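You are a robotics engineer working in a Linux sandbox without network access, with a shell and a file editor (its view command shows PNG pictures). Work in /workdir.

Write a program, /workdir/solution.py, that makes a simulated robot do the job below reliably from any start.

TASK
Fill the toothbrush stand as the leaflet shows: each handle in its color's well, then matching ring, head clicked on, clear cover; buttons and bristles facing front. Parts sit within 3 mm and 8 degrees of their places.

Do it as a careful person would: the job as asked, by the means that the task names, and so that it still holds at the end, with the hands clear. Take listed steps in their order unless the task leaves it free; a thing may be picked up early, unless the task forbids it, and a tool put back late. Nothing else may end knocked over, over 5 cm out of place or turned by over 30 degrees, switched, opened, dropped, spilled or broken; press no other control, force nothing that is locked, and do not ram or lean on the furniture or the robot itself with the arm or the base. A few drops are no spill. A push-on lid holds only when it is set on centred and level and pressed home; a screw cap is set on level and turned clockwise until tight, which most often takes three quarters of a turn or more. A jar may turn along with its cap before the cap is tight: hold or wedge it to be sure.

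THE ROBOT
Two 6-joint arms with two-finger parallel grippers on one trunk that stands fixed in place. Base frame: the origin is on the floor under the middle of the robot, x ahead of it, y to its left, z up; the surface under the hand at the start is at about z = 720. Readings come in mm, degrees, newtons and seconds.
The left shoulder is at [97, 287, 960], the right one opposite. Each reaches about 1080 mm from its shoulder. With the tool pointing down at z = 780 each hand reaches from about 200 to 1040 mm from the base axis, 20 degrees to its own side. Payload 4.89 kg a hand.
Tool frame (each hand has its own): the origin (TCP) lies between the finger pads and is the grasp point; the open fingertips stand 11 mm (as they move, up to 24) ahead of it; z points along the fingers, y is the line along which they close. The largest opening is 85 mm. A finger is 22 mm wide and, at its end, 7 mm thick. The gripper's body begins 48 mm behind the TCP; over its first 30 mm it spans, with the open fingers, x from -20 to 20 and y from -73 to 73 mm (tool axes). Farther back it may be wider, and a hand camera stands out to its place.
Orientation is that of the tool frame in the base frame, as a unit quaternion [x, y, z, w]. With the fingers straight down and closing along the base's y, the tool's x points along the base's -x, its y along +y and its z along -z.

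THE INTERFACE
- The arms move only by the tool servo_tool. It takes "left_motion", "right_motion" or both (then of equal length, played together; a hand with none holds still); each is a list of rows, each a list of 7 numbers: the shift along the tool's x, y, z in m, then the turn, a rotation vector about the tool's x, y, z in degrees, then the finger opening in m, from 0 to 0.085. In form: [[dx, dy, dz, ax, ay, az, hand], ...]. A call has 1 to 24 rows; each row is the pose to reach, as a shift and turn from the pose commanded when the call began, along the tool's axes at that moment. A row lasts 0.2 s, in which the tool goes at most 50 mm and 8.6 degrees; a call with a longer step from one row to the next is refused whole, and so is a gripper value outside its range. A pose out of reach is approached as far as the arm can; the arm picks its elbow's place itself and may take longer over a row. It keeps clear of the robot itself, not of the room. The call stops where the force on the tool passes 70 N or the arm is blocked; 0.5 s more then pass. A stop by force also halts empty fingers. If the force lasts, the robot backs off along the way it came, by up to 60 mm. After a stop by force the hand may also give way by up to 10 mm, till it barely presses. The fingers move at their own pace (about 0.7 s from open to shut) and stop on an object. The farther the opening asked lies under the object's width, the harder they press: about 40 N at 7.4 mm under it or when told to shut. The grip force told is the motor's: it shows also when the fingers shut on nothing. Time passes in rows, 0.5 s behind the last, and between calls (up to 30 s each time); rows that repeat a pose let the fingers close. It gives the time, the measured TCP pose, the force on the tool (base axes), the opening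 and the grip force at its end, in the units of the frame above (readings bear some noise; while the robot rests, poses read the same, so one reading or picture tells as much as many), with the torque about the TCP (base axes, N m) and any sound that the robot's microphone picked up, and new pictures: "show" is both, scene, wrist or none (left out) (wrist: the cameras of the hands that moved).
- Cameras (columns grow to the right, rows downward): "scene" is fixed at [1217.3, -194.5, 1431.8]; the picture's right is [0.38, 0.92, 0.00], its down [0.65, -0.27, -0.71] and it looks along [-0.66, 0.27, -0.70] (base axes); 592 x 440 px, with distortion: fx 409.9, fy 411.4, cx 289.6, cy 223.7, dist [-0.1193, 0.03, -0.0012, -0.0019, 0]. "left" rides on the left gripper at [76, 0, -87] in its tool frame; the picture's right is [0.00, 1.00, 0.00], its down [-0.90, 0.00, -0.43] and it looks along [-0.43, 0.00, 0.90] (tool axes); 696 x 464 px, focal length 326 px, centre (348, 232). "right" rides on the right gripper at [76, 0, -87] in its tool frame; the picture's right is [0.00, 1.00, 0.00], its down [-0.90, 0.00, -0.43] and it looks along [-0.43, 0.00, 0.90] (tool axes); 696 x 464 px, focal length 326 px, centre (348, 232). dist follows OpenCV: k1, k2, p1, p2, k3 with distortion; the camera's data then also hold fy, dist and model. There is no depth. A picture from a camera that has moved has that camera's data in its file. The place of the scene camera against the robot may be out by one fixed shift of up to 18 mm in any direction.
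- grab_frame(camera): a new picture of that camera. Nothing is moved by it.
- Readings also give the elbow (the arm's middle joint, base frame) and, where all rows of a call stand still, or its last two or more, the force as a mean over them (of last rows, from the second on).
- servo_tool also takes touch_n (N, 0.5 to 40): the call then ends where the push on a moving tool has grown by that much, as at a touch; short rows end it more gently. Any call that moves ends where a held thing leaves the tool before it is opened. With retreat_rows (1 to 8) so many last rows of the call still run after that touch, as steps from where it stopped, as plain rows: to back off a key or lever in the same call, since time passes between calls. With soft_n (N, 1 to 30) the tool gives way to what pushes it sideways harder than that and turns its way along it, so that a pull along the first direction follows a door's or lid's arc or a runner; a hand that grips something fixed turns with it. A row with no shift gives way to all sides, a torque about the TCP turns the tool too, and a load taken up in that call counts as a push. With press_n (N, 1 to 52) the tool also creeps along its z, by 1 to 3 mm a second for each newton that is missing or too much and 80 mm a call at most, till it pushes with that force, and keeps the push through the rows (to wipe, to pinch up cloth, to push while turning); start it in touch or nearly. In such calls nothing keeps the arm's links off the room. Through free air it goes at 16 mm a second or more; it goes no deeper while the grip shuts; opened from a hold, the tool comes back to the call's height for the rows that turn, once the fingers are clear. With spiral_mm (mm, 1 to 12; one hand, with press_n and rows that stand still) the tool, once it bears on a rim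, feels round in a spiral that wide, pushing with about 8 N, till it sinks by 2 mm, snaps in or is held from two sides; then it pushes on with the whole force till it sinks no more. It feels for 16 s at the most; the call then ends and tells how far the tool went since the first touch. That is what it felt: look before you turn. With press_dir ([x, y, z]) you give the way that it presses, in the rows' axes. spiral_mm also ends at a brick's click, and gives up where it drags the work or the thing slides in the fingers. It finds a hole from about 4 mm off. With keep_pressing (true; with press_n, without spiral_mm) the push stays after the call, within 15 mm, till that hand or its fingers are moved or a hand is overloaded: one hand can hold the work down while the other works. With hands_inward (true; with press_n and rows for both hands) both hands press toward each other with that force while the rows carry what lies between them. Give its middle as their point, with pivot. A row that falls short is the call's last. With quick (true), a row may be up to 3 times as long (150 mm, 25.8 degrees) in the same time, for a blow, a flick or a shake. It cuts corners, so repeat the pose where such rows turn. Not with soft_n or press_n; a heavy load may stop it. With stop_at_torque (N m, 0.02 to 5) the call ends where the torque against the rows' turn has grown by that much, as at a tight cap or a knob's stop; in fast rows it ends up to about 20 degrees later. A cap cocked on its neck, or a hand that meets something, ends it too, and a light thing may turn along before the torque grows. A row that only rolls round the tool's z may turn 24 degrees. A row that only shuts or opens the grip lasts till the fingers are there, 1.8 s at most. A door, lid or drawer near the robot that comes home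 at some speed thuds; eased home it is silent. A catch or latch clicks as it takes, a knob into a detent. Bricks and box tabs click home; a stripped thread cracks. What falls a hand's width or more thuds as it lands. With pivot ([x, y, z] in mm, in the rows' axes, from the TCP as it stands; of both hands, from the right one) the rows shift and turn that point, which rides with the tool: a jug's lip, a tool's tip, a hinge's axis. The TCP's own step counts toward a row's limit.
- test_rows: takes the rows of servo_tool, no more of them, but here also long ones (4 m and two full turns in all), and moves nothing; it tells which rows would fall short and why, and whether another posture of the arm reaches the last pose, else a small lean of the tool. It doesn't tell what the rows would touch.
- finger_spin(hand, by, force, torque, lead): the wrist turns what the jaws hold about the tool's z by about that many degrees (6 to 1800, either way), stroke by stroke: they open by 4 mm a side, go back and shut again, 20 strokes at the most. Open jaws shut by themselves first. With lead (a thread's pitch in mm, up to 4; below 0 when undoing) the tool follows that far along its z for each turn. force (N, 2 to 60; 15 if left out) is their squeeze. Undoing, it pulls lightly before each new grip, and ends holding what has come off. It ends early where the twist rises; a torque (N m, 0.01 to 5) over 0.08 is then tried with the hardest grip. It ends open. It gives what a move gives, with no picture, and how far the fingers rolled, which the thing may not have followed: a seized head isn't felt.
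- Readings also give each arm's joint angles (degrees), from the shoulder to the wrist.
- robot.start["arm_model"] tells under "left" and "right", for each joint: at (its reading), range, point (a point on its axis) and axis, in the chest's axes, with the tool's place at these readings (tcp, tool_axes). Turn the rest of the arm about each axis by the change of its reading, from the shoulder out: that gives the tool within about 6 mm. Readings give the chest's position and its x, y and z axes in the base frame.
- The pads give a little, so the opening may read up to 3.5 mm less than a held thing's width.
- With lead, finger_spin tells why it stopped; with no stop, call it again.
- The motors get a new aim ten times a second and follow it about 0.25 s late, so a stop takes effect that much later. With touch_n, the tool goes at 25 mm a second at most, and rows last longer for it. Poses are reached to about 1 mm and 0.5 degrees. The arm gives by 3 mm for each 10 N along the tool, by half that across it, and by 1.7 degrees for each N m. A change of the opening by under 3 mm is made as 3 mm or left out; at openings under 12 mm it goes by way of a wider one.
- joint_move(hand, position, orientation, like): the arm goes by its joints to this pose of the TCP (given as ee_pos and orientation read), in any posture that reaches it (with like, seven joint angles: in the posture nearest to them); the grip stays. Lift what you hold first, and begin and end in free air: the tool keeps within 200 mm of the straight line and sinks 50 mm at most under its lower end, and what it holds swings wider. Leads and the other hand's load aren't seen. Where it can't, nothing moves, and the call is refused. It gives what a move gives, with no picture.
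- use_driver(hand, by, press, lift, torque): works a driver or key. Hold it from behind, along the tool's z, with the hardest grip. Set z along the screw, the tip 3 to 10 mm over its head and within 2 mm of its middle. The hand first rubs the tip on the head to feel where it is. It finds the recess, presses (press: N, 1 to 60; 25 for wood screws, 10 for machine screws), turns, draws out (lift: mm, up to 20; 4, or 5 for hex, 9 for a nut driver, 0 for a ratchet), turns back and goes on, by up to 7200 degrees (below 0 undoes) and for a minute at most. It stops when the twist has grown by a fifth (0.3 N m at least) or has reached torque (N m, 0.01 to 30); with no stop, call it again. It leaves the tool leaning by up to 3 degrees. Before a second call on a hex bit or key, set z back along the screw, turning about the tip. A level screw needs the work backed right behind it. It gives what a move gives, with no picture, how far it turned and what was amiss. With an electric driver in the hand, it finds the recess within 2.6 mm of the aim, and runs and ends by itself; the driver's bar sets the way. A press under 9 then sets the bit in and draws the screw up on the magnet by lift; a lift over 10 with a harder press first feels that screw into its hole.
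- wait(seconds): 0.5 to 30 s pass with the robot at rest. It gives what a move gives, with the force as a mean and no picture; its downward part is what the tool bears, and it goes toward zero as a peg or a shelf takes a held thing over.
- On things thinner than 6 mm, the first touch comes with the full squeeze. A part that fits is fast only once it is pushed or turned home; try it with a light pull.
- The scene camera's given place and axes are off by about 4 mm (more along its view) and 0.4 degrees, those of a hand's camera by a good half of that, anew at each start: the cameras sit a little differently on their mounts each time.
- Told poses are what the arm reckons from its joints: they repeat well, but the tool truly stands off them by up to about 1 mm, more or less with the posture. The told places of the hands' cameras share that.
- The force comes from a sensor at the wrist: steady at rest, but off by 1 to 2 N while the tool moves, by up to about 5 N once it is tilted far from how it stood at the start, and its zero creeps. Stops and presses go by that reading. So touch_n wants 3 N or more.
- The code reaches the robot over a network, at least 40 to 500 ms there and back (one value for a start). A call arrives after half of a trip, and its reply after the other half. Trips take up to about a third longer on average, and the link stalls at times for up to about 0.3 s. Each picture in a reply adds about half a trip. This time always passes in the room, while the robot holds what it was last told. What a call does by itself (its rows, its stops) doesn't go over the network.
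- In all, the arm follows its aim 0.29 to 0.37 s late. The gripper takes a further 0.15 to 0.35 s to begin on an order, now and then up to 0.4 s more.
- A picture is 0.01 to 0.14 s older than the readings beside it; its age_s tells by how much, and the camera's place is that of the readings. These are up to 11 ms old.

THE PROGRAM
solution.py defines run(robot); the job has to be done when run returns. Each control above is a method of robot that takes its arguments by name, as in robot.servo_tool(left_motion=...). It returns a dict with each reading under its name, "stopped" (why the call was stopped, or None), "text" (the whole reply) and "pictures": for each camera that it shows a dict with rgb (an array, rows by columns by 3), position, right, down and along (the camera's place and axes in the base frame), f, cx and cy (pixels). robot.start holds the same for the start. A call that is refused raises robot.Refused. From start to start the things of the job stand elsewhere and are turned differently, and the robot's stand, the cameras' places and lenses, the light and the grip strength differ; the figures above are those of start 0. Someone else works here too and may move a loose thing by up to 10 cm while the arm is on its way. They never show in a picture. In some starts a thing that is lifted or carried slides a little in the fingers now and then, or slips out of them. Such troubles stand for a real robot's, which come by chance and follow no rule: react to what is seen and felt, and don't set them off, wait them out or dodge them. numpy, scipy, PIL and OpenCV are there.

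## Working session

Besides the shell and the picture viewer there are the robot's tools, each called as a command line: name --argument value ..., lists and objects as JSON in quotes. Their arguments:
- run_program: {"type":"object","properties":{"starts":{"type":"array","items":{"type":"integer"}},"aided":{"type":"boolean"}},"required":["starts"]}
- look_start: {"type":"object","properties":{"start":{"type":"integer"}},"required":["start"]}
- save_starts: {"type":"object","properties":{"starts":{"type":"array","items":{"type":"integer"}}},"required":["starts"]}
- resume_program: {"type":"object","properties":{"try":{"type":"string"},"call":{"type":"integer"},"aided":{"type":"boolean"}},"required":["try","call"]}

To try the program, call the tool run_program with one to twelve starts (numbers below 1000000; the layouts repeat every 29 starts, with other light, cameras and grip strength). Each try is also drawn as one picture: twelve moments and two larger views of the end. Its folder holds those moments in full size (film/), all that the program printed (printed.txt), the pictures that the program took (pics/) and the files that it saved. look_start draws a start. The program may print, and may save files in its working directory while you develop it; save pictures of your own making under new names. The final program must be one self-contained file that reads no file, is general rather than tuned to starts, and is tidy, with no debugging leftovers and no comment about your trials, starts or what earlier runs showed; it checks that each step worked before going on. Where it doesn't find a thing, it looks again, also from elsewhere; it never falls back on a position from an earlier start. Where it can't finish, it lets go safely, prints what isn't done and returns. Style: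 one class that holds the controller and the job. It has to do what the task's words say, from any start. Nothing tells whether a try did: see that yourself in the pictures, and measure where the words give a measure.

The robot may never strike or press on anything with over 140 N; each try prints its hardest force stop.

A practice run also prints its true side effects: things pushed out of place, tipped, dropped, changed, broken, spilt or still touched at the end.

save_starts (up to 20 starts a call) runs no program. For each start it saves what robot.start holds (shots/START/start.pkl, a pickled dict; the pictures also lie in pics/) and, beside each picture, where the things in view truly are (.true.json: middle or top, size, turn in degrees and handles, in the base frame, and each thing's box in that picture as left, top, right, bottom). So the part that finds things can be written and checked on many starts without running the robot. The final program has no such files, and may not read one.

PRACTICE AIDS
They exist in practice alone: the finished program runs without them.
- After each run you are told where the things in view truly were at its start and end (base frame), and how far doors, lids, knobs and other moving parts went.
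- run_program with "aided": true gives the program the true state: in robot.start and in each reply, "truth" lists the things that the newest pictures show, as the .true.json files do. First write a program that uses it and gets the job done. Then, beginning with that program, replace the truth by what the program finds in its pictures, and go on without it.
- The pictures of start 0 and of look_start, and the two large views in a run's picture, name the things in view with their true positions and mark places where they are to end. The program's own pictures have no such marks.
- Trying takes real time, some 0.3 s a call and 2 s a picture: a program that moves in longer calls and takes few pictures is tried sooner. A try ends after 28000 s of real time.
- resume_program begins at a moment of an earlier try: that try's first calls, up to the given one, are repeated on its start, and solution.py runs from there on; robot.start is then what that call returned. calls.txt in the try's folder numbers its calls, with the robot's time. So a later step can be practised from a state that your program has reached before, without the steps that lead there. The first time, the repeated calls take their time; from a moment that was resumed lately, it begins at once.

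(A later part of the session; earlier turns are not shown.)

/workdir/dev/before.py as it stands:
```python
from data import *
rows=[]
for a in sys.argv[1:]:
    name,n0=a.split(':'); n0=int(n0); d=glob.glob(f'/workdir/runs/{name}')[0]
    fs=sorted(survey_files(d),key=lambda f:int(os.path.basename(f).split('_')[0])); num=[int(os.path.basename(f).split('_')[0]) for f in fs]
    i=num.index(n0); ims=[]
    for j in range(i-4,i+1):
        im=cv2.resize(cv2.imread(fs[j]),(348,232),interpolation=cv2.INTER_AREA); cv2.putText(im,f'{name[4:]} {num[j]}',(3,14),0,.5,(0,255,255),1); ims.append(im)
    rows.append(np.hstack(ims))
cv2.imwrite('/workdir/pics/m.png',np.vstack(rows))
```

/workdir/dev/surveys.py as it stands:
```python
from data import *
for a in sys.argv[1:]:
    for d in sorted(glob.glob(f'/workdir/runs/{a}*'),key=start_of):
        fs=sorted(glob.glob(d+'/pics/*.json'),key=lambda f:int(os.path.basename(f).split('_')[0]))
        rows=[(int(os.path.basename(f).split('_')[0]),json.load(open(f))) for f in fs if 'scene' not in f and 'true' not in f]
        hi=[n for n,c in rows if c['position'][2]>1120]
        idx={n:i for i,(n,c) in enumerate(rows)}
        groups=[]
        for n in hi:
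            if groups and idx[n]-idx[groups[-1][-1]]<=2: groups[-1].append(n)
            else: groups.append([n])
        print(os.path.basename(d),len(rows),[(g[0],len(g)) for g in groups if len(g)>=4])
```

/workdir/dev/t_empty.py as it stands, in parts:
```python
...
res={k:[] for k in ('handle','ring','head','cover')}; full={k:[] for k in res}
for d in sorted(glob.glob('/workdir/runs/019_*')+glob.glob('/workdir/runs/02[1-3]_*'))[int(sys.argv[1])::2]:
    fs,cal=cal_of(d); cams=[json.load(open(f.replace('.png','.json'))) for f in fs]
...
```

run_program --starts '[1167,1170,1171,1174]'

```text
start 1167: the program ran to its end; ended at 1475 s after 689 calls; force stops 0; side effects: none; picture: runs/029_start1167/film.png
truly, at the start (base frame, mm): pink sonic handle middle [880.0, 168.0, 803.0], turned -30.0 degrees; pink name ring middle [409.0, -8.0, 736.0], turned -130.0 degrees; brush cover middle [488.0, 42.0, 775.0], turned 31.0 degrees; blue sonic handle middle [480.0, 168.0, 803.0], turned 40.0 degrees; blue name ring middle [878.0, -31.0, 736.0], turned 179.0 degrees; brush cover middle [382.0, 81.0, 775.0], turned -83.0 degrees; yellow sonic handle middle [955.0, 168.0, 803.0], turned 60.0 degrees; yellow name ring middle [586.0, -23.0, 736.0], turned 91.0 degrees; brush cover middle [711.0, 277.0, 733.0], turned 11.0 degrees; green sonic handle middle [405.0, 168.0, 803.0], turned -55.0 degrees; green name ring middle [815.0, 13.0, 736.0], turned 0.0 degrees; brush cover middle [922.0, 30.0, 775.0], turned -55.0 degrees; sonic brush head middle [590.0, 63.0, 768.0], turned 25.0 degrees; sonic brush head middle [650.0, 63.0, 768.0], turned -40.0 degrees; sonic brush head middle [710.0, 62.0, 768.0], turned 10.0 degrees; sonic brush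 head middle [770.0, 63.0, 768.0], turned 55.0 degrees
truly, at the end (base frame, mm): pink sonic handle middle [587.0, 162.0, 809.0], turned 0.0 degrees; pink name ring middle [587.0, 162.0, 857.0], turned -92.0 degrees; brush cover middle [649.0, 163.0, 896.0], turned 30.0 degrees; blue sonic handle middle [649.0, 163.0, 809.0], turned 1.0 degrees; blue name ring middle [649.0, 163.0, 857.0], turned 165.0 degrees; brush cover middle [772.0, 163.0, 896.0], turned -98.0 degrees; yellow sonic handle middle [711.0, 163.0, 809.0], turned 0.0 degrees; brush cover middle [586.0, 162.0, 896.0], turned -29.0 degrees; green sonic handle middle [773.0, 162.0, 809.0], turned 0.0 degrees; brush cover middle [711.0, 163.0, 896.0], turned -56.0 degrees; sonic brush head middle [587.0, 162.0, 897.0], turned 1.0 degrees; sonic brush head middle [649.0, 163.0, 897.0], turned 1.0 degrees

start 1170: the program ran to its end; ended at 1423 s after 711 calls; force stops 0; side effects: none; picture: runs/029_start1170/film.png
truly, at the start (base frame, mm): pink sonic handle middle [880.0, 18.0, 803.0], turned -30.0 degrees; pink name ring middle [567.0, -193.0, 731.0], turned 105.0 degrees; brush cover middle [594.0, -130.0, 775.0], turned 40.0 degrees; blue sonic handle middle [480.0, 18.0, 803.0], turned 40.0 degrees; blue name ring middle [880.0, -137.0, 736.0], turned 0.0 degrees; brush cover middle [375.0, 129.0, 733.0], turned 0.0 degrees; yellow sonic handle middle [955.0, 18.0, 803.0], turned 60.0 degrees; yellow name ring middle [517.0, -199.0, 724.0], turned 64.0 degrees; brush cover middle [831.0, 141.0, 733.0], turned -1.0 degrees; green sonic handle middle [405.0, 18.0, 803.0], turned -55.0 degrees; green name ring middle [815.0, -137.0, 736.0], turned 0.0 degrees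; brush cover middle [775.0, 134.0, 733.0], turned 2.0 degrees; sonic brush head middle [590.0, -87.0, 768.0], turned 25.0 degrees; sonic brush head middle [650.0, -87.0, 768.0], turned -40.0 degrees; sonic brush head middle [710.0, -88.0, 768.0], turned 10.0 degrees; sonic brush head middle [770.0, -87.0, 768.0], turned 55.0 degrees
truly, at the end (base frame, mm): pink sonic handle middle [587.0, 14.0, 809.0], turned 0.0 degrees; brush cover middle [588.0, 15.0, 896.0], turned 56.0 degrees; blue sonic handle middle [649.0, 13.0, 809.0], turned 1.0 degrees; brush cover middle [774.0, 12.0, 896.0], turned -21.0 degrees; yellow sonic handle middle [711.0, 13.0, 809.0], turned -3.0 degrees; brush cover middle [712.0, 12.0, 896.0], turned 0.0 degrees; green sonic handle middle [773.0, 13.0, 809.0], turned -2.0 degrees; brush cover middle [648.0, 13.0, 896.0], turned -4.0 degrees

start 1171: the program ran to its end; ended at 1415 s after 705 calls; force stops 0; side effects: none; picture: runs/029_start1171/film.png
truly, at the start (base frame, mm): pink sonic handle middle [930.0, 18.0, 803.0], turned -30.0 degrees; pink name ring middle [453.0, -193.0, 731.0], turned 29.0 degrees; brush cover middle [573.0, 97.0, 763.0], turned -70.0 degrees; blue sonic handle middle [530.0, 18.0, 803.0], turned 40.0 degrees; blue name ring middle [915.0, -231.0, 724.0], turned -93.0 degrees; brush cover middle [487.0, -108.0, 775.0], turned 35.0 degrees; yellow sonic handle middle [1005.0, 18.0, 803.0], turned 60.0 degrees; yellow name ring middle [494.0, -173.0, 736.0], turned 40.0 degrees; brush cover middle [937.0, 126.0, 733.0], turned -179.0 degrees; green sonic handle middle [455.0, 18.0, 803.0], turned -55.0 degrees; green name ring middle [865.0, -137.0, 736.0], turned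 0.0 degrees; brush cover middle [760.0, 78.0, 775.0], turned 3.0 degrees; sonic brush head middle [640.0, -87.0, 768.0], turned 25.0 degrees; sonic brush head middle [700.0, -87.0, 768.0], turned -40.0 degrees; sonic brush head middle [760.0, -88.0, 768.0], turned 10.0 degrees; sonic brush head middle [820.0, -87.0, 768.0], turned 55.0 degrees
truly, at the end (base frame, mm): pink sonic handle middle [637.0, 13.0, 809.0], turned 0.0 degrees; brush cover middle [637.0, 12.0, 896.0], turned -71.0 degrees; blue sonic handle middle [699.0, 13.0, 809.0], turned 0.0 degrees; blue name ring middle [699.0, 13.0, 857.0], turned -64.0 degrees; brush cover middle [761.0, 14.0, 896.0], turned 35.0 degrees; yellow sonic handle middle [761.0, 13.0, 809.0], turned 0.0 degrees; brush cover middle [823.0, 12.0, 896.0], turned 113.0 degrees; green sonic handle middle [823.0, 13.0, 809.0], turned -1.0 degrees; green name ring middle [823.0, 12.0, 857.0], turned 15.0 degrees; brush cover middle [699.0, 13.0, 896.0], turned 77.0 degrees; sonic brush head middle [823.0, 12.0, 897.0], turned 0.0 degrees

start 1174: the program ran to its end; ended at 1071 s after 601 calls; force stops 0; side effects: none; picture: runs/029_start1174/film.png
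truly, at the start (base frame, mm): pink sonic handle middle [880.0, 168.0, 803.0], turned -30.0 degrees; pink name ring middle [480.0, -32.0, 736.0], turned -135.0 degrees; brush cover middle [421.0, 226.0, 775.0], turned 71.0 degrees; blue sonic handle middle [480.0, 168.0, 803.0], turned 40.0 degrees; blue name ring middle [880.0, 13.0, 736.0], turned 0.0 degrees; brush cover middle [539.0, 272.0, 749.0], turned 174.0 degrees; yellow sonic handle middle [955.0, 168.0, 803.0], turned 60.0 degrees; yellow name ring middle [573.0, -3.0, 736.0], turned 169.0 degrees; brush cover middle [896.0, -36.0, 775.0], turned 77.0 degrees; green sonic handle middle [405.0, 168.0, 803.0], turned -55.0 degrees; green name ring middle [815.0, 13.0, 736.0], turned 0.0 degrees; brush cover middle [866.0, 271.0, 751.0], turned -51.0 degrees; sonic brush head middle [590.0, 63.0, 768.0], turned 25.0 degrees; sonic brush head middle [650.0, 63.0, 768.0], turned -40.0 degrees; sonic brush head middle [710.0, 62.0, 768.0], turned 10.0 degrees; sonic brush head middle [770.0, 63.0, 768.0], turned 55.0 degrees
truly, at the end (base frame, mm): pink sonic handle middle [588.0, 163.0, 809.0], turned 0.0 degrees; brush cover middle [773.0, 163.0, 896.0], turned 70.0 degrees; blue sonic handle middle [649.0, 163.0, 809.0], turned 0.0 degrees; brush cover middle [586.0, 163.0, 896.0], turned 60.0 degrees; yellow sonic handle middle [711.0, 162.0, 809.0], turned -2.0 degrees; brush cover middle [710.0, 163.0, 896.0], turned 77.0 degrees; green sonic handle middle [773.0, 163.0, 809.0], turned -1.0 degrees; brush cover middle [648.0, 164.0, 896.0], turned 92.0 degrees
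```

```bash
cd /workdir/dev && python verify.py 029 2>&1 | tail; python surveys.py 029
```

```text
1167 p r7.98/7.80 h y0 z-0.3 s0.9 | b r8.03/7.75 h y1 z-0.1 s0.9 | y r8.04/7.92 h y3 z+1.7 s0.8 | g r8.04/7.65 h y2 z+1.6 s0.8 | printed: -
1170 p r7.91/7.86 h y0 z+0.6 s0.9 | b r8.00/7.69 h y-0 z-0.2 s0.9 | y r8.10/7.76 h y1 z+0.2 s0.9 | g r8.00/7.67 h y-0 z+0.4 s0.9 | printed: -
1171 p r7.89/7.67 h y1 z+0.7 s0.7 | b r8.25/7.72 h y1 z+0.6 s0.7 | y r8.02/7.68 h y0 z+0.5 s0.8 | g r7.95/7.59 h y-4 z+1.0 s0.7 | printed: -
1174 p r7.96/7.88 h y-0 z+0.2 s0.8 | b r8.10/7.76 h y-0 z+0.4 s0.8 | y r8.06/7.86 h y1 z+1.0 s0.8 | g r8.00/7.71 h y-0 z-0.1 s0.9 | printed: -
029_start1167 149 [(68, 7), (251, 7)]
029_start1170 156 [(72, 7), (287, 7)]
029_start1171 148 [(0, 4), (68, 7), (686, 7)]
029_start1174 128 [(65, 7)]
```

View /workdir/pics/m.png

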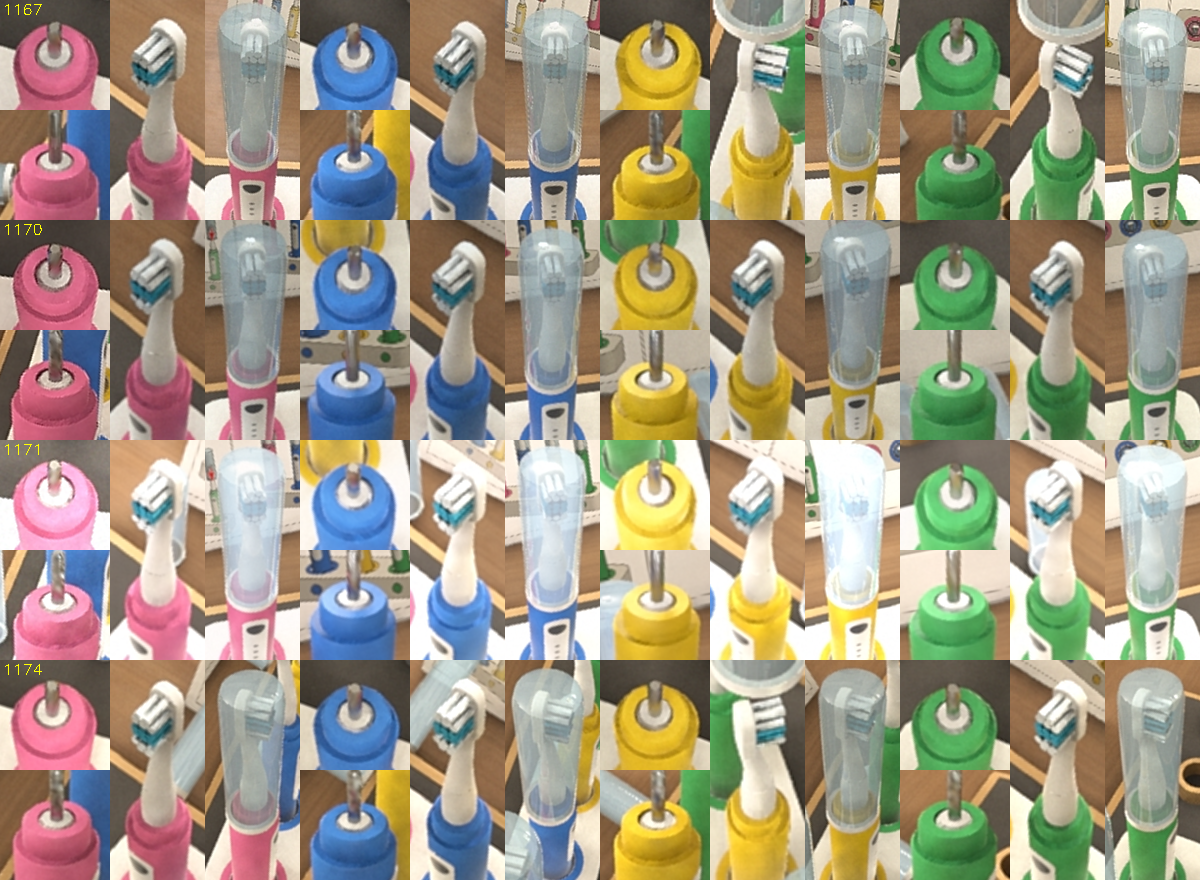

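```bash
cd /workdir/dev && python before.py 029_start1167:251 029_start1170:287 029_start1171:686; ls ../runs/029_start1171/pics/*.png | xargs -n1 basename | sed 's/.png//' | sort -n | awk -F_ '$1>640' | tr '\n' ' '
```

```text
646_right 648_right 650_right 652_right 655_right 666_right 677_right 679_right 681_right 683_right 686_right 688_right 690_right 694_right 696_right 699_right 703_right 705_right 708_right 711_right 724_right 734_right 736_right 739_right 751_right 761_right 764_right 
```

View /workdir/pics/m.png

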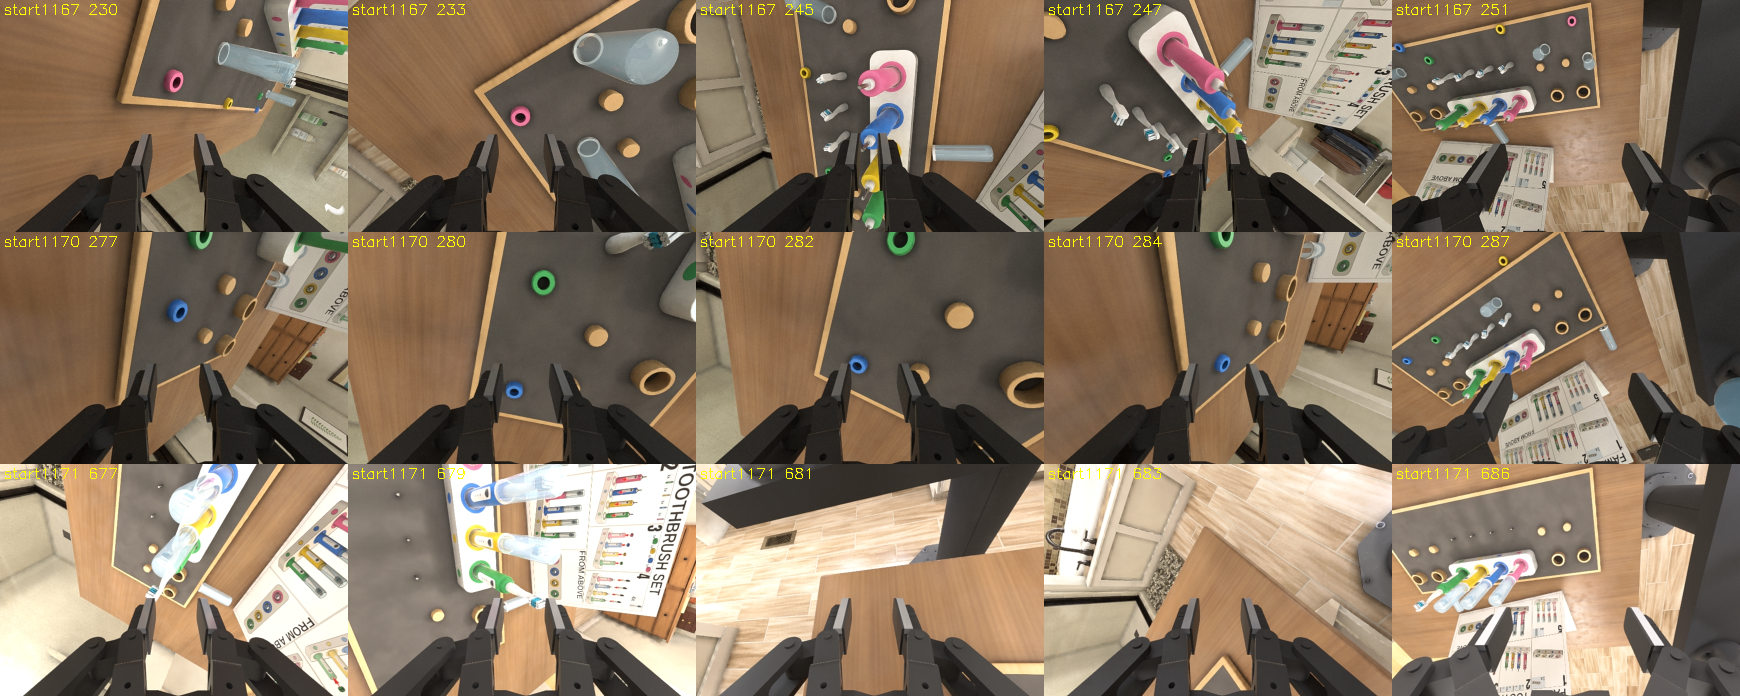

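```bash
cd /workdir/dev && sed "s#glob.glob('/workdir/runs/019_\*')+glob.glob('/workdir/runs/02\[1-3\]_\*'))\[int(sys.argv\[1\])::2\]#sum((glob.glob(f'/workdir/runs/{a}_*') for a in sys.argv[1:]),[]))#" t_empty.py > t_empty2.py && timeout 560 python t_empty2.py 027 029
```

```text
handle 24 empty [(0.0, '171', 'yellow'), (0.0, '174', 'blue'), (0.0, '174', 'green'), (0.0, '174', 'yellow')] | full [(0.49, '171', 'yellow'), (0.56, '171', 'pink'), (0.57, '174', 'pink')]
ring 32 empty [(0.0, '174', 'blue'), (0.0, '174', 'green'), (0.0, '174', 'pink'), (0.0, '174', 'yellow')] | full [(0.0, '163', 'pink'), (0.99, '163', 'blue'), (0.99, '171', 'blue')]
head 32 empty [(0.25, '170', 'blue'), (0.26, '160', 'yellow'), (0.26, '165', 'green'), (0.29, '170', 'pink')] | full [(0.69, '164', 'pink'), (0.71, '165', 'pink'), (0.72, '171', 'blue')]
cover 31 empty [(0.14, '170', 'green'), (0.16, '160', 'green'), (0.16, '174', 'green'), (0.17, '171', 'green')] | full [(0.69, '171', 'yellow'), (0.75, '164', 'blue'), (0.76, '167', 'blue')]
```

run_program --starts '[1178,1180,1181,1184]'

```text
start 1178: the program ran to its end; ended at 1475 s after 685 calls; force stops 0; side effects: none; picture: runs/030_start1178/film.png
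truly, at the start (base frame, mm): pink sonic handle middle [930.0, 18.0, 803.0], turned -30.0 degrees; pink name ring middle [454.0, -215.0, 724.0], turned 56.0 degrees; brush cover middle [456.0, 68.0, 775.0], turned -147.0 degrees; blue sonic handle middle [530.0, 18.0, 803.0], turned 40.0 degrees; blue name ring middle [930.0, -137.0, 736.0], turned 0.0 degrees; brush cover middle [634.0, 127.0, 737.0], turned 6.0 degrees; yellow sonic handle middle [1005.0, 18.0, 803.0], turned 60.0 degrees; yellow name ring middle [636.0, -157.0, 736.0], turned -172.0 degrees; brush cover middle [909.0, -231.0, 733.0], turned 176.0 degrees; green sonic handle middle [455.0, 18.0, 803.0], turned -55.0 degrees; green name ring middle [865.0, -137.0, 736.0], turned 0.0 degrees; brush cover middle [905.0, 123.0, 746.0], turned 129.0 degrees; sonic brush head middle [640.0, -87.0, 768.0], turned 25.0 degrees; sonic brush head middle [700.0, -87.0, 768.0], turned -40.0 degrees; sonic brush head middle [760.0, -88.0, 768.0], turned 10.0 degrees; sonic brush head middle [820.0, -87.0, 768.0], turned 55.0 degrees
truly, at the end (base frame, mm): pink sonic handle middle [638.0, 13.0, 809.0], turned 0.0 degrees; brush cover middle [824.0, 14.0, 896.0], turned -174.0 degrees; blue sonic handle middle [699.0, 13.0, 809.0], turned 2.0 degrees; brush cover middle [638.0, 13.0, 896.0], turned -58.0 degrees; yellow sonic handle middle [761.0, 13.0, 809.0], turned -1.0 degrees; brush cover middle [761.0, 12.0, 896.0], turned 35.0 degrees; green sonic handle middle [823.0, 13.0, 809.0], turned -1.0 degrees; brush cover middle [699.0, 14.0, 896.0], turned 18.0 degrees

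start 1180: the program ran to its end; ended at 1312 s after 654 calls; force stops 0; side effects: none; picture: runs/030_start1180/film.png
truly, at the start (base frame, mm): pink sonic handle middle [880.0, 68.0, 803.0], turned -30.0 degrees; pink name ring middle [602.0, -98.0, 736.0], turned -179.0 degrees; brush cover middle [420.0, -39.0, 775.0], turned 106.0 degrees; blue sonic handle middle [480.0, 68.0, 803.0], turned 40.0 degrees; blue name ring middle [869.0, -111.0, 736.0], turned 177.0 degrees; brush cover middle [311.0, -24.0, 733.0], turned -88.0 degrees; yellow sonic handle middle [955.0, 68.0, 803.0], turned 60.0 degrees; yellow name ring middle [516.0, -150.0, 724.0], turned 101.0 degrees; brush cover middle [987.0, -87.0, 775.0], turned -69.0 degrees; green sonic handle middle [405.0, 68.0, 803.0], turned -55.0 degrees; green name ring middle [815.0, -87.0, 736.0], turned 0.0 degrees; brush cover middle [792.0, 169.0, 754.0], turned 180.0 degrees; sonic brush head middle [590.0, -37.0, 768.0], turned 25.0 degrees; sonic brush head middle [650.0, -37.0, 768.0], turned -40.0 degrees; sonic brush head middle [710.0, -38.0, 768.0], turned 10.0 degrees; sonic brush head middle [770.0, -37.0, 768.0], turned 55.0 degrees
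truly, at the end (base frame, mm): pink sonic handle middle [587.0, 63.0, 809.0], turned 0.0 degrees; brush cover middle [588.0, 63.0, 896.0], turned 135.0 degrees; blue sonic handle middle [649.0, 63.0, 809.0], turned 1.0 degrees; brush cover middle [773.0, 62.0, 896.0], turned 138.0 degrees; yellow sonic handle middle [712.0, 63.0, 809.0], turned 0.0 degrees; brush cover middle [712.0, 63.0, 896.0], turned -69.0 degrees; green sonic handle middle [773.0, 63.0, 809.0], turned 0.0 degrees; brush cover middle [650.0, 64.0, 896.0], turned -15.0 degrees

start 1181: the program ran to its end; ended at 1244 s after 686 calls; force stops 0; side effects: none; picture: runs/030_start1181/film.png
truly, at the start (base frame, mm): pink sonic handle middle [880.0, 68.0, 803.0], turned -30.0 degrees; pink name ring middle [679.0, 139.0, 731.0], turned 72.0 degrees; brush cover middle [527.0, 154.0, 763.0], turned -124.0 degrees; blue sonic handle middle [480.0, 68.0, 803.0], turned 40.0 degrees; blue name ring middle [861.0, -90.0, 736.0], turned -51.0 degrees; brush cover middle [384.0, -29.0, 775.0], turned -136.0 degrees; yellow sonic handle middle [955.0, 68.0, 803.0], turned 60.0 degrees; yellow name ring middle [438.0, -85.0, 736.0], turned 171.0 degrees; brush cover middle [924.0, -47.0, 775.0], turned 147.0 degrees; green sonic handle middle [405.0, 68.0, 803.0], turned -55.0 degrees; green name ring middle [815.0, -87.0, 736.0], turned 0.0 degrees; brush cover middle [952.0, -194.0, 733.0], turned 0.0 degrees; sonic brush head middle [590.0, -37.0, 768.0], turned 25.0 degrees; sonic brush head middle [650.0, -37.0, 768.0], turned -40.0 degrees; sonic brush head middle [710.0, -38.0, 768.0], turned 10.0 degrees; sonic brush head middle [770.0, -37.0, 768.0], turned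 55.0 degrees
truly, at the end (base frame, mm): pink sonic handle middle [588.0, 63.0, 809.0], turned 0.0 degrees; pink name ring middle [587.0, 63.0, 857.0], turned 20.0 degrees; brush cover middle [587.0, 63.0, 896.0], turned -139.0 degrees; blue sonic handle middle [649.0, 63.0, 809.0], turned 0.0 degrees; blue name ring middle [648.0, 63.0, 857.0], turned -36.0 degrees; brush cover middle [648.0, 64.0, 896.0], turned -137.0 degrees; yellow sonic handle middle [712.0, 63.0, 809.0], turned 0.0 degrees; brush cover middle [711.0, 64.0, 896.0], turned 162.0 degrees; green sonic handle middle [774.0, 63.0, 809.0], turned -1.0 degrees; brush cover middle [774.0, 62.0, 896.0], turned 159.0 degrees; sonic brush head middle [649.0, 63.0, 897.0], turned 0.0 degrees; sonic brush head middle [712.0, 63.0, 897.0], turned 1.0 degrees; sonic brush head middle [773.0, 62.0, 897.0], turned 0.0 degrees

start 1184: the program ran to its end; ended at 1270 s after 669 calls; force stops 0; side effects: none; picture: runs/030_start1184/film.png
truly, at the start (base frame, mm): pink sonic handle middle [880.0, 68.0, 803.0], turned -30.0 degrees; pink name ring middle [525.0, -150.0, 724.0], turned -151.0 degrees; brush cover middle [609.0, -79.0, 775.0], turned -37.0 degrees; blue sonic handle middle [480.0, 68.0, 803.0], turned 40.0 degrees; blue name ring middle [880.0, -87.0, 736.0], turned 0.0 degrees; brush cover middle [395.0, -34.0, 775.0], turned 44.0 degrees; yellow sonic handle middle [955.0, 68.0, 803.0], turned 60.0 degrees; yellow name ring middle [501.0, -93.0, 736.0], turned -48.0 degrees; brush cover middle [736.0, 174.0, 749.0], turned 11.0 degrees; green sonic handle middle [405.0, 68.0, 803.0], turned -55.0 degrees; green name ring middle [783.0, -197.0, 724.0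], turned -97.0 degrees; brush cover middle [963.0, -98.0, 775.0], turned 71.0 degrees; sonic brush head middle [590.0, -37.0, 768.0], turned 25.0 degrees; sonic brush head middle [650.0, -37.0, 768.0], turned -40.0 degrees; sonic brush head middle [710.0, -38.0, 768.0], turned 10.0 degrees; sonic brush head middle [770.0, -37.0, 768.0], turned 55.0 degrees
truly, at the end (base frame, mm): pink sonic handle middle [588.0, 63.0, 809.0], turned 0.0 degrees; brush cover middle [589.0, 62.0, 896.0], turned -21.0 degrees; blue sonic handle middle [649.0, 63.0, 809.0], turned 1.0 degrees; brush cover middle [772.0, 63.0, 896.0], turned 44.0 degrees; yellow sonic handle middle [712.0, 63.0, 809.0], turned 0.0 degrees; yellow name ring middle [711.0, 63.0, 857.0], turned -46.0 degrees; brush cover middle [649.0, 62.0, 896.0], turned 14.0 degrees; green sonic handle middle [773.0, 62.0, 809.0], turned -1.0 degrees; green name ring middle [772.0, 63.0, 857.0], turned -83.0 degrees; brush cover middle [712.0, 63.0, 896.0], turned 86.0 degrees; sonic brush head middle [712.0, 63.0, 897.0], turned 0.0 degrees; sonic brush head middle [773.0, 62.0, 897.0], turned 1.0 degrees
```

```bash
cd /workdir/dev && cmp ../solution.py v_029.py && python verify.py 030 2>&1 | tail; python surveys.py 030
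```

```text
1178 p r7.98/7.84 h y1 z+1.6 s0.9 | b r8.02/7.73 h y-0 z+0.8 s0.7 | y r8.00/7.85 h y1 z+1.0 s0.8 | g r7.69/7.72 h y-0 z+1.2 s0.9 | printed: -
1180 p r7.94/7.85 h y-0 z-0.7 s0.8 | b r7.98/7.74 h y-1 z-0.9 s0.8 | y r8.07/7.91 h y-1 z-1.0 s0.8 | g r7.91/7.72 h y0 z-0.5 s0.8 | printed: -
1181 p r7.89/7.76 h y0 z+1.0 s0.7 | b r7.94/7.74 h y-0 z+0.6 s0.9 | y r8.09/7.77 h y0 z+0.8 s0.9 | g r8.02/7.64 h y-0 z+0.8 s0.9 | printed: -
1184 p r7.92/7.74 h y0 z-0.6 s0.9 | b r7.97/7.73 h y-0 z-0.9 s0.9 | y r8.00/7.81 h y2 z+0.6 s0.8 | g r7.89/7.68 h y-0 z-0.9 s0.7 | printed: -
030_start1178 144 [(0, 5), (71, 7)]
030_start1180 135 [(70, 7)]
030_start1181 147 [(0, 4), (71, 7), (388, 7)]
030_start1184 137 [(0, 4), (70, 7)]
```

View /workdir/pics/m.png

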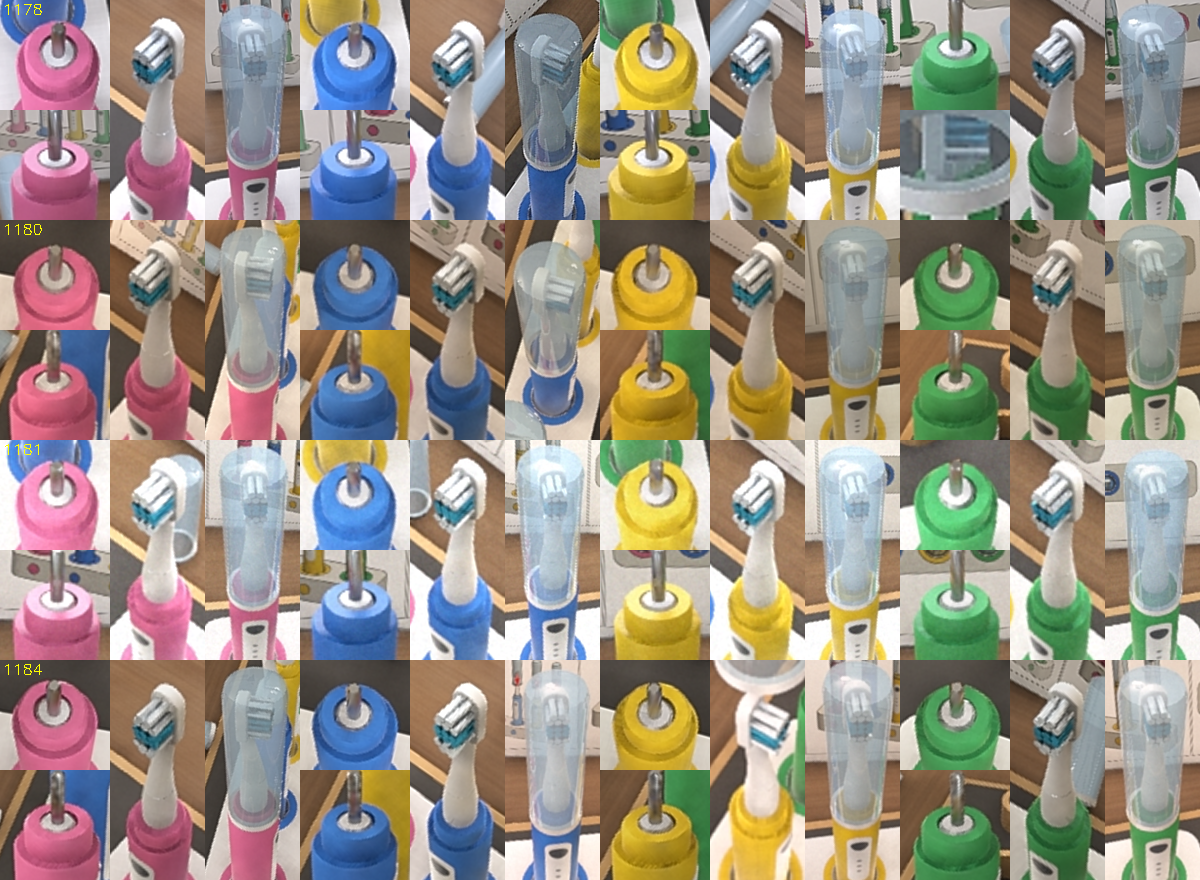

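```bash
cd /workdir/dev && python before.py 030_start1181:388
```

```text
(no output)
```

View /workdir/pics/m.png

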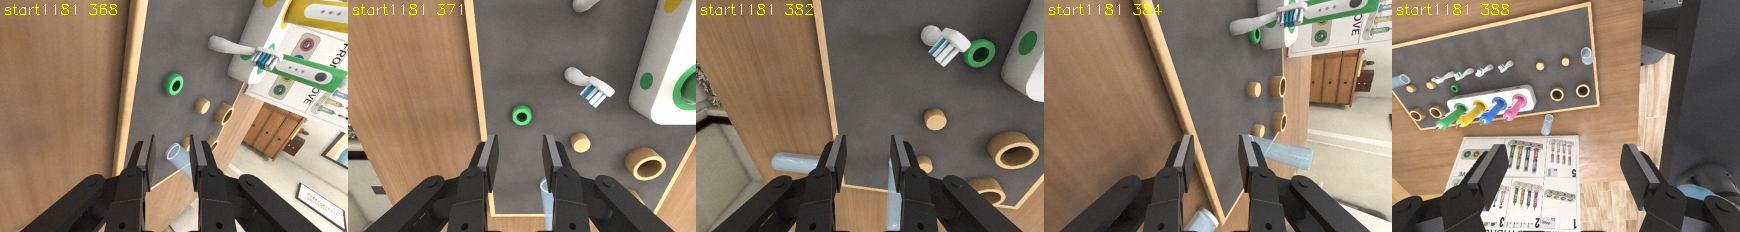

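run_program --starts '[1185,1192,1186,1172]'

```text
start 1185: the program ran to its end; ended at 1248 s after 666 calls; force stops 0; side effects: none; picture: runs/031_start1185/film.png
truly, at the start (base frame, mm): pink sonic handle middle [716.0, 670.0, 803.0], turned 15.0 degrees; pink name ring middle [592.0, 261.0, 736.0], turned 95.0 degrees; brush cover middle [523.0, 313.0, 775.0], turned -125.0 degrees; blue sonic handle middle [433.0, 387.0, 803.0], turned 85.0 degrees; blue name ring middle [846.0, 540.0, 736.0], turned 15.0 degrees; brush cover middle [250.0, 348.0, 733.0], turned -90.0 degrees; yellow sonic handle middle [769.0, 723.0, 803.0], turned 105.0 degrees; yellow name ring middle [618.0, 354.0, 736.0], turned 44.0 degrees; brush cover middle [586.0, 624.0, 775.0], turned -35.0 degrees; green sonic handle middle [380.0, 334.0, 803.0], turned -10.0 degrees; green name ring middle [779.0, 515.0, 736.0], turned 45.0 degrees; brush cover middle [580.0, 698.0, 733.0], turned 50.0 degrees; sonic brush head middle [585.0, 391.0, 768.0], turned 70.0 degrees; sonic brush head middle [627.0, 433.0, 768.0], turned 5.0 degrees; sonic brush head middle [670.0, 476.0, 768.0], turned 55.0 degrees; sonic brush head middle [712.0, 518.0, 768.0], turned 100.0 degrees
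truly, at the end (base frame, mm): pink sonic handle middle [512.0, 459.0, 809.0], turned 44.0 degrees; brush cover middle [513.0, 460.0, 896.0], turned -110.0 degrees; blue sonic handle middle [556.0, 503.0, 809.0], turned 43.0 degrees; brush cover middle [643.0, 591.0, 896.0], turned 12.0 degrees; yellow sonic handle middle [600.0, 548.0, 809.0], turned 45.0 degrees; brush cover middle [557.0, 503.0, 896.0], turned 69.0 degrees; green sonic handle middle [644.0, 592.0, 809.0], turned 43.0 degrees; brush cover middle [601.0, 547.0, 896.0], turned 99.0 degrees; leaflet middle [326.0, 644.0, 853.0], turned 53.0 degrees

start 1192: the program ran to its end; ended at 1345 s after 636 calls; force stops 0; side effects: none; picture: runs/031_start1192/film.png
truly, at the start (base frame, mm): pink sonic handle middle [880.0, -32.0, 803.0], turned -30.0 degrees; pink name ring middle [548.0, -251.0, 724.0], turned 79.0 degrees; brush cover middle [446.0, -160.0, 775.0], turned 20.0 degrees; blue sonic handle middle [480.0, -32.0, 803.0], turned 40.0 degrees; blue name ring middle [875.0, -218.0, 736.0], turned -26.0 degrees; brush cover middle [374.0, -181.0, 775.0], turned 150.0 degrees; yellow sonic handle middle [955.0, -32.0, 803.0], turned 60.0 degrees; yellow name ring middle [483.0, -263.0, 724.0], turned -148.0 degrees; brush cover middle [955.0, -174.0, 775.0], turned 29.0 degrees; green sonic handle middle [405.0, -32.0, 803.0], turned -55.0 degrees; green name ring middle [815.0, -187.0, 736.0], turned 0.0 degrees; brush cover middle [803.0, 29.0, 775.0], turned -98.0 degrees; sonic brush head middle [590.0, -137.0, 768.0], turned 25.0 degrees; sonic brush head middle [650.0, -137.0, 768.0], turned -40.0 degrees; sonic brush head middle [710.0, -138.0, 768.0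], turned 10.0 degrees; sonic brush head middle [770.0, -137.0, 768.0], turned 55.0 degrees
truly, at the end (base frame, mm): pink sonic handle middle [587.0, -38.0, 809.0], turned 0.0 degrees; pink name ring middle [587.0, -37.0, 857.0], turned 22.0 degrees; brush cover middle [587.0, -38.0, 896.0], turned 34.0 degrees; blue sonic handle middle [649.0, -37.0, 809.0], turned 0.0 degrees; blue name ring middle [649.0, -37.0, 857.0], turned -9.0 degrees; brush cover middle [773.0, -37.0, 896.0], turned 150.0 degrees; yellow sonic handle middle [711.0, -38.0, 809.0], turned 0.0 degrees; yellow name ring middle [711.0, -37.0, 857.0], turned -20.0 degrees; brush cover middle [711.0, -37.0, 896.0], turned 45.0 degrees; green sonic handle middle [773.0, -37.0, 809.0], turned 0.0 degrees; green name ring middle [773.0, -37.0, 857.0], turned 15.0 degrees; brush cover middle [649.0, -37.0, 896.0], turned -96.0 degrees; sonic brush head middle [587.0, -38.0, 897.0], turned 1.0 degrees; sonic brush head middle [649.0, -38.0, 897.0], turned -1.0 degrees; sonic brush head middle [711.0, -38.0, 897.0], turned 1.0 degrees; sonic brush head middle [773.0, -37.0, 897.0], turned -2.0 degrees

start 1186: the program ran to its end; ended at 1288 s after 640 calls; force stops 0; side effects: none; picture: runs/031_start1186/film.png
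truly, at the start (base frame, mm): pink sonic handle middle [880.0, 68.0, 803.0], turned -30.0 degrees; pink name ring middle [485.0, -127.0, 736.0], turned -24.0 degrees; brush cover middle [304.0, -13.0, 733.0], turned 89.0 degrees; blue sonic handle middle [480.0, 68.0, 803.0], turned 40.0 degrees; blue name ring middle [880.0, -87.0, 736.0], turned 0.0 degrees; brush cover middle [313.0, 130.0, 733.0], turned 84.0 degrees; yellow sonic handle middle [955.0, 68.0, 803.0], turned 60.0 degrees; yellow name ring middle [620.0, -144.0, 730.0], turned -120.0 degrees; brush cover middle [950.0, -182.0, 733.0], turned -178.0 degrees; green sonic handle middle [405.0, 68.0, 803.0], turned -55.0 degrees; green name ring middle [815.0, -87.0, 736.0], turned 0.0 degrees; brush cover middle [920.0, -17.0, 775.0], turned 0.0 degrees; sonic brush head middle [590.0, -37.0, 768.0], turned 25.0 degrees; sonic brush head middle [650.0, -37.0, 768.0], turned -40.0 degrees; sonic brush head middle [710.0, -37.0, 768.0], turned 10.0 degrees; sonic brush head middle [770.0, -37.0, 768.0], turned 55.0 degrees
truly, at the end (base frame, mm): pink sonic handle middle [587.0, 64.0, 809.0], turned 0.0 degrees; brush cover middle [774.0, 63.0, 896.0], turned 36.0 degrees; blue sonic handle middle [649.0, 63.0, 809.0], turned -1.0 degrees; brush cover middle [587.0, 63.0, 896.0], turned -1.0 degrees; yellow sonic handle middle [712.0, 63.0, 809.0], turned 0.0 degrees; brush cover middle [713.0, 64.0, 896.0], turned 72.0 degrees; green sonic handle middle [773.0, 63.0, 809.0], turned 0.0 degrees; brush cover middle [648.0, 64.0, 896.0], turned 0.0 degrees

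start 1172: the program ran to its end; ended at 1354 s after 675 calls; force stops 0; side effects: none; picture: runs/031_start1172/film.png
truly, at the start (base frame, mm): pink sonic handle middle [880.0, 18.0, 803.0], turned -30.0 degrees; pink name ring middle [343.0, -81.0, 724.0], turned -71.0 degrees; brush cover middle [449.0, -101.0, 775.0], turned -147.0 degrees; blue sonic handle middle [480.0, 18.0, 803.0], turned 40.0 degrees; blue name ring middle [858.0, -196.0, 730.0], turned 154.0 degrees; brush cover middle [431.0, 124.0, 747.0], turned -14.0 degrees; yellow sonic handle middle [955.0, 18.0, 803.0], turned 60.0 degrees; yellow name ring middle [461.0, -159.0, 736.0], turned 23.0 degrees; brush cover middle [910.0, -178.0, 775.0], turned 74.0 degrees; green sonic handle middle [405.0, 18.0, 803.0], turned -55.0 degrees; green name ring middle [815.0, -137.0, 736.0], turned 0.0 degrees; brush cover middle [918.0, -114.0, 775.0], turned -74.0 degrees; sonic brush head middle [590.0, -87.0, 768.0], turned 25.0 degrees; sonic brush head middle [650.0, -87.0, 768.0], turned -40.0 degrees; sonic brush head middle [710.0, -88.0, 768.0], turned 10.0 degrees; sonic brush head middle [770.0, -87.0, 768.0], turned 55.0 degrees
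truly, at the end (base frame, mm): pink sonic handle middle [587.0, 13.0, 809.0], turned -1.0 degrees; brush cover middle [649.0, 14.0, 896.0], turned -149.0 degrees; blue sonic handle middle [649.0, 13.0, 809.0], turned 0.0 degrees; blue name ring middle [649.0, 13.0, 857.0], turned -93.0 degrees; brush cover middle [586.0, 13.0, 896.0], turned -106.0 degrees; yellow sonic handle middle [711.0, 13.0, 809.0], turned 0.0 degrees; brush cover middle [773.0, 12.0, 896.0], turned 88.0 degrees; green sonic handle middle [773.0, 12.0, 809.0], turned -1.0 degrees; green name ring middle [773.0, 12.0, 857.0], turned 14.0 degrees; brush cover middle [712.0, 14.0, 896.0], turned -88.0 degrees; sonic brush head middle [773.0, 12.0, 897.0], turned 3.0 degrees
```

```bash
cd /workdir/dev && cmp ../solution.py v_029.py && python verify.py 031 2>&1 | tail; python surveys.py 031
```

```text
1172 p r7.97/7.75 h y-0 z+1.1 s0.8 | b r8.11/7.64 h y0 z+0.3 s0.9 | y r8.10/7.75 h y-0 z+0.9 s0.9 | g r8.01/7.72 h y3 z+0.8 s0.9 | printed: -
1185 p r8.11/7.74 h y0 z-0.5 s0.8 | b r8.07/7.76 h y-0 z-1.2 s0.9 | y r8.17/7.85 h y2 z-1.8 s0.7 | g r7.92/7.65 h y-1 z-0.6 s0.9 | printed: -
1186 p r7.99/7.80 h y-0 z-1.5 s0.8 | b r8.14/7.72 h y1 z-1.2 s0.8 | y r8.03/7.85 h y1 z-1.1 s0.9 | g r7.96/7.67 h y0 z-1.0 s1.0 | printed: -
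1192 p r8.01/7.68 h y0 z+1.4 s0.9 | b r8.04/7.69 h y-1 z+0.4 s0.9 | y r8.16/7.75 h y0 z+1.5 s0.9 | g r8.02/7.71 h y-2 z+1.0 s0.8 | printed: -
031_start1172 138 [(70, 7)]
031_start1185 139 [(68, 7)]
031_start1186 132 [(0, 5), (69, 7)]
031_start1192 135 [(0, 5), (70, 7)]
```

View /workdir/pics/m.png

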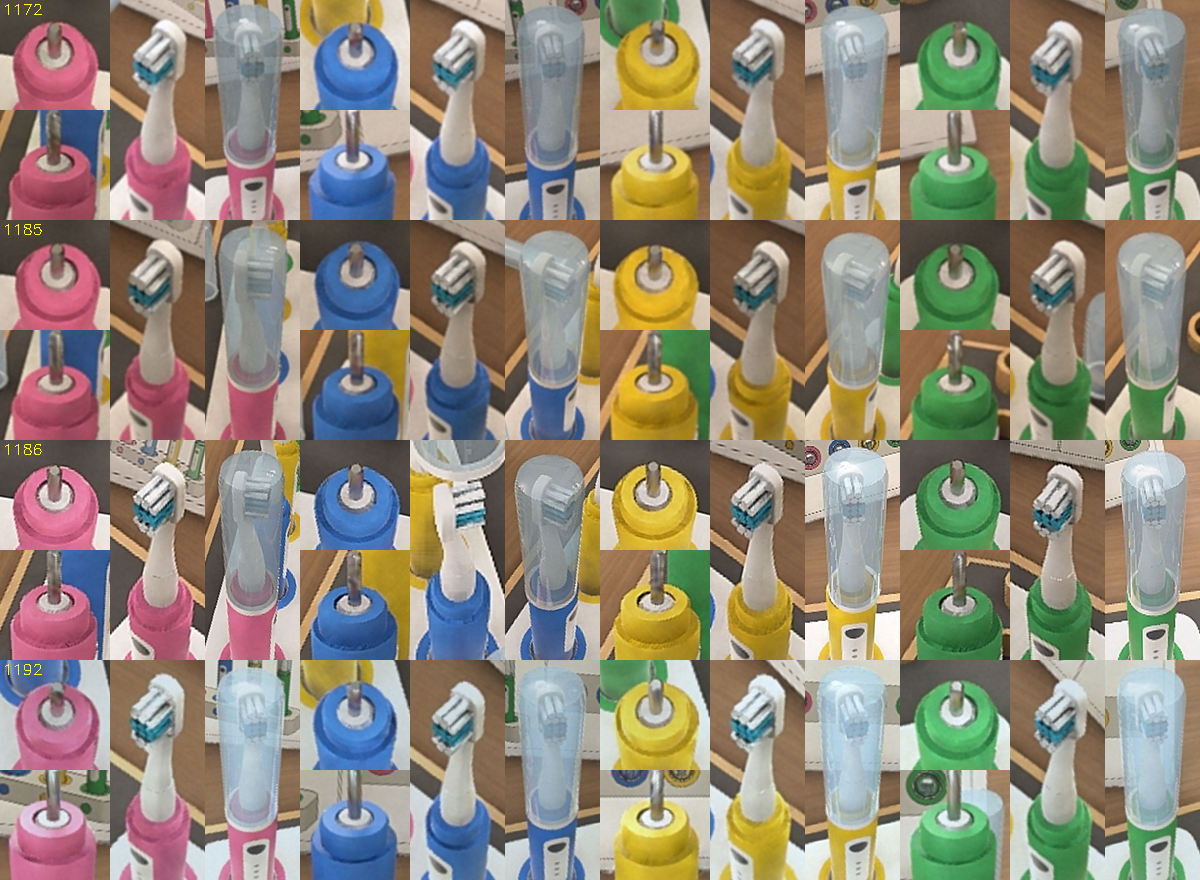

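```bash
cd /workdir && for d in runs/029_* runs/030_* runs/031_*; do cmp -s solution.py $d/solution.py && echo -n "same "; done; echo; grep -nE "open\(|pickle|truth|imwrite|imread|import os|sleep|TODO|debug|trial" solution.py; grep -n "^class \|^def run\|print(\|^import\|^from" solution.py; python -m pyflakes solution.py 2>/dev/null; python - <<'E'
import re
s=open('/workdir/solution.py').read()
names=re.findall(r'^\s*def (\w+)',s,re.M)+re.findall(r'\b([A-Z][A-Z_]{2,})\b',s)
print('used once:',sorted({n for n in names if len(re.findall(r'\b'+n+r'\b',s))==1}))
E
```

```text
same same same same same same same same same same same same 
6:from collections import Counter
7:from itertools import product
8:from types import SimpleNamespace as Record
10:import cv2
11:import numpy as np
12:from scipy import ndimage
13:from scipy.spatial.transform import Rotation
1051:class StandFiller:
1761:            print("Nothing is done: the stand was not found.")
1770:                    print(f"Not done: the {kind} at the {well} well.")
1773:def run(robot):
used once: ['INTER_LINEAR', 'MORPH_TOPHAT', 'TCP', '__init__']
```

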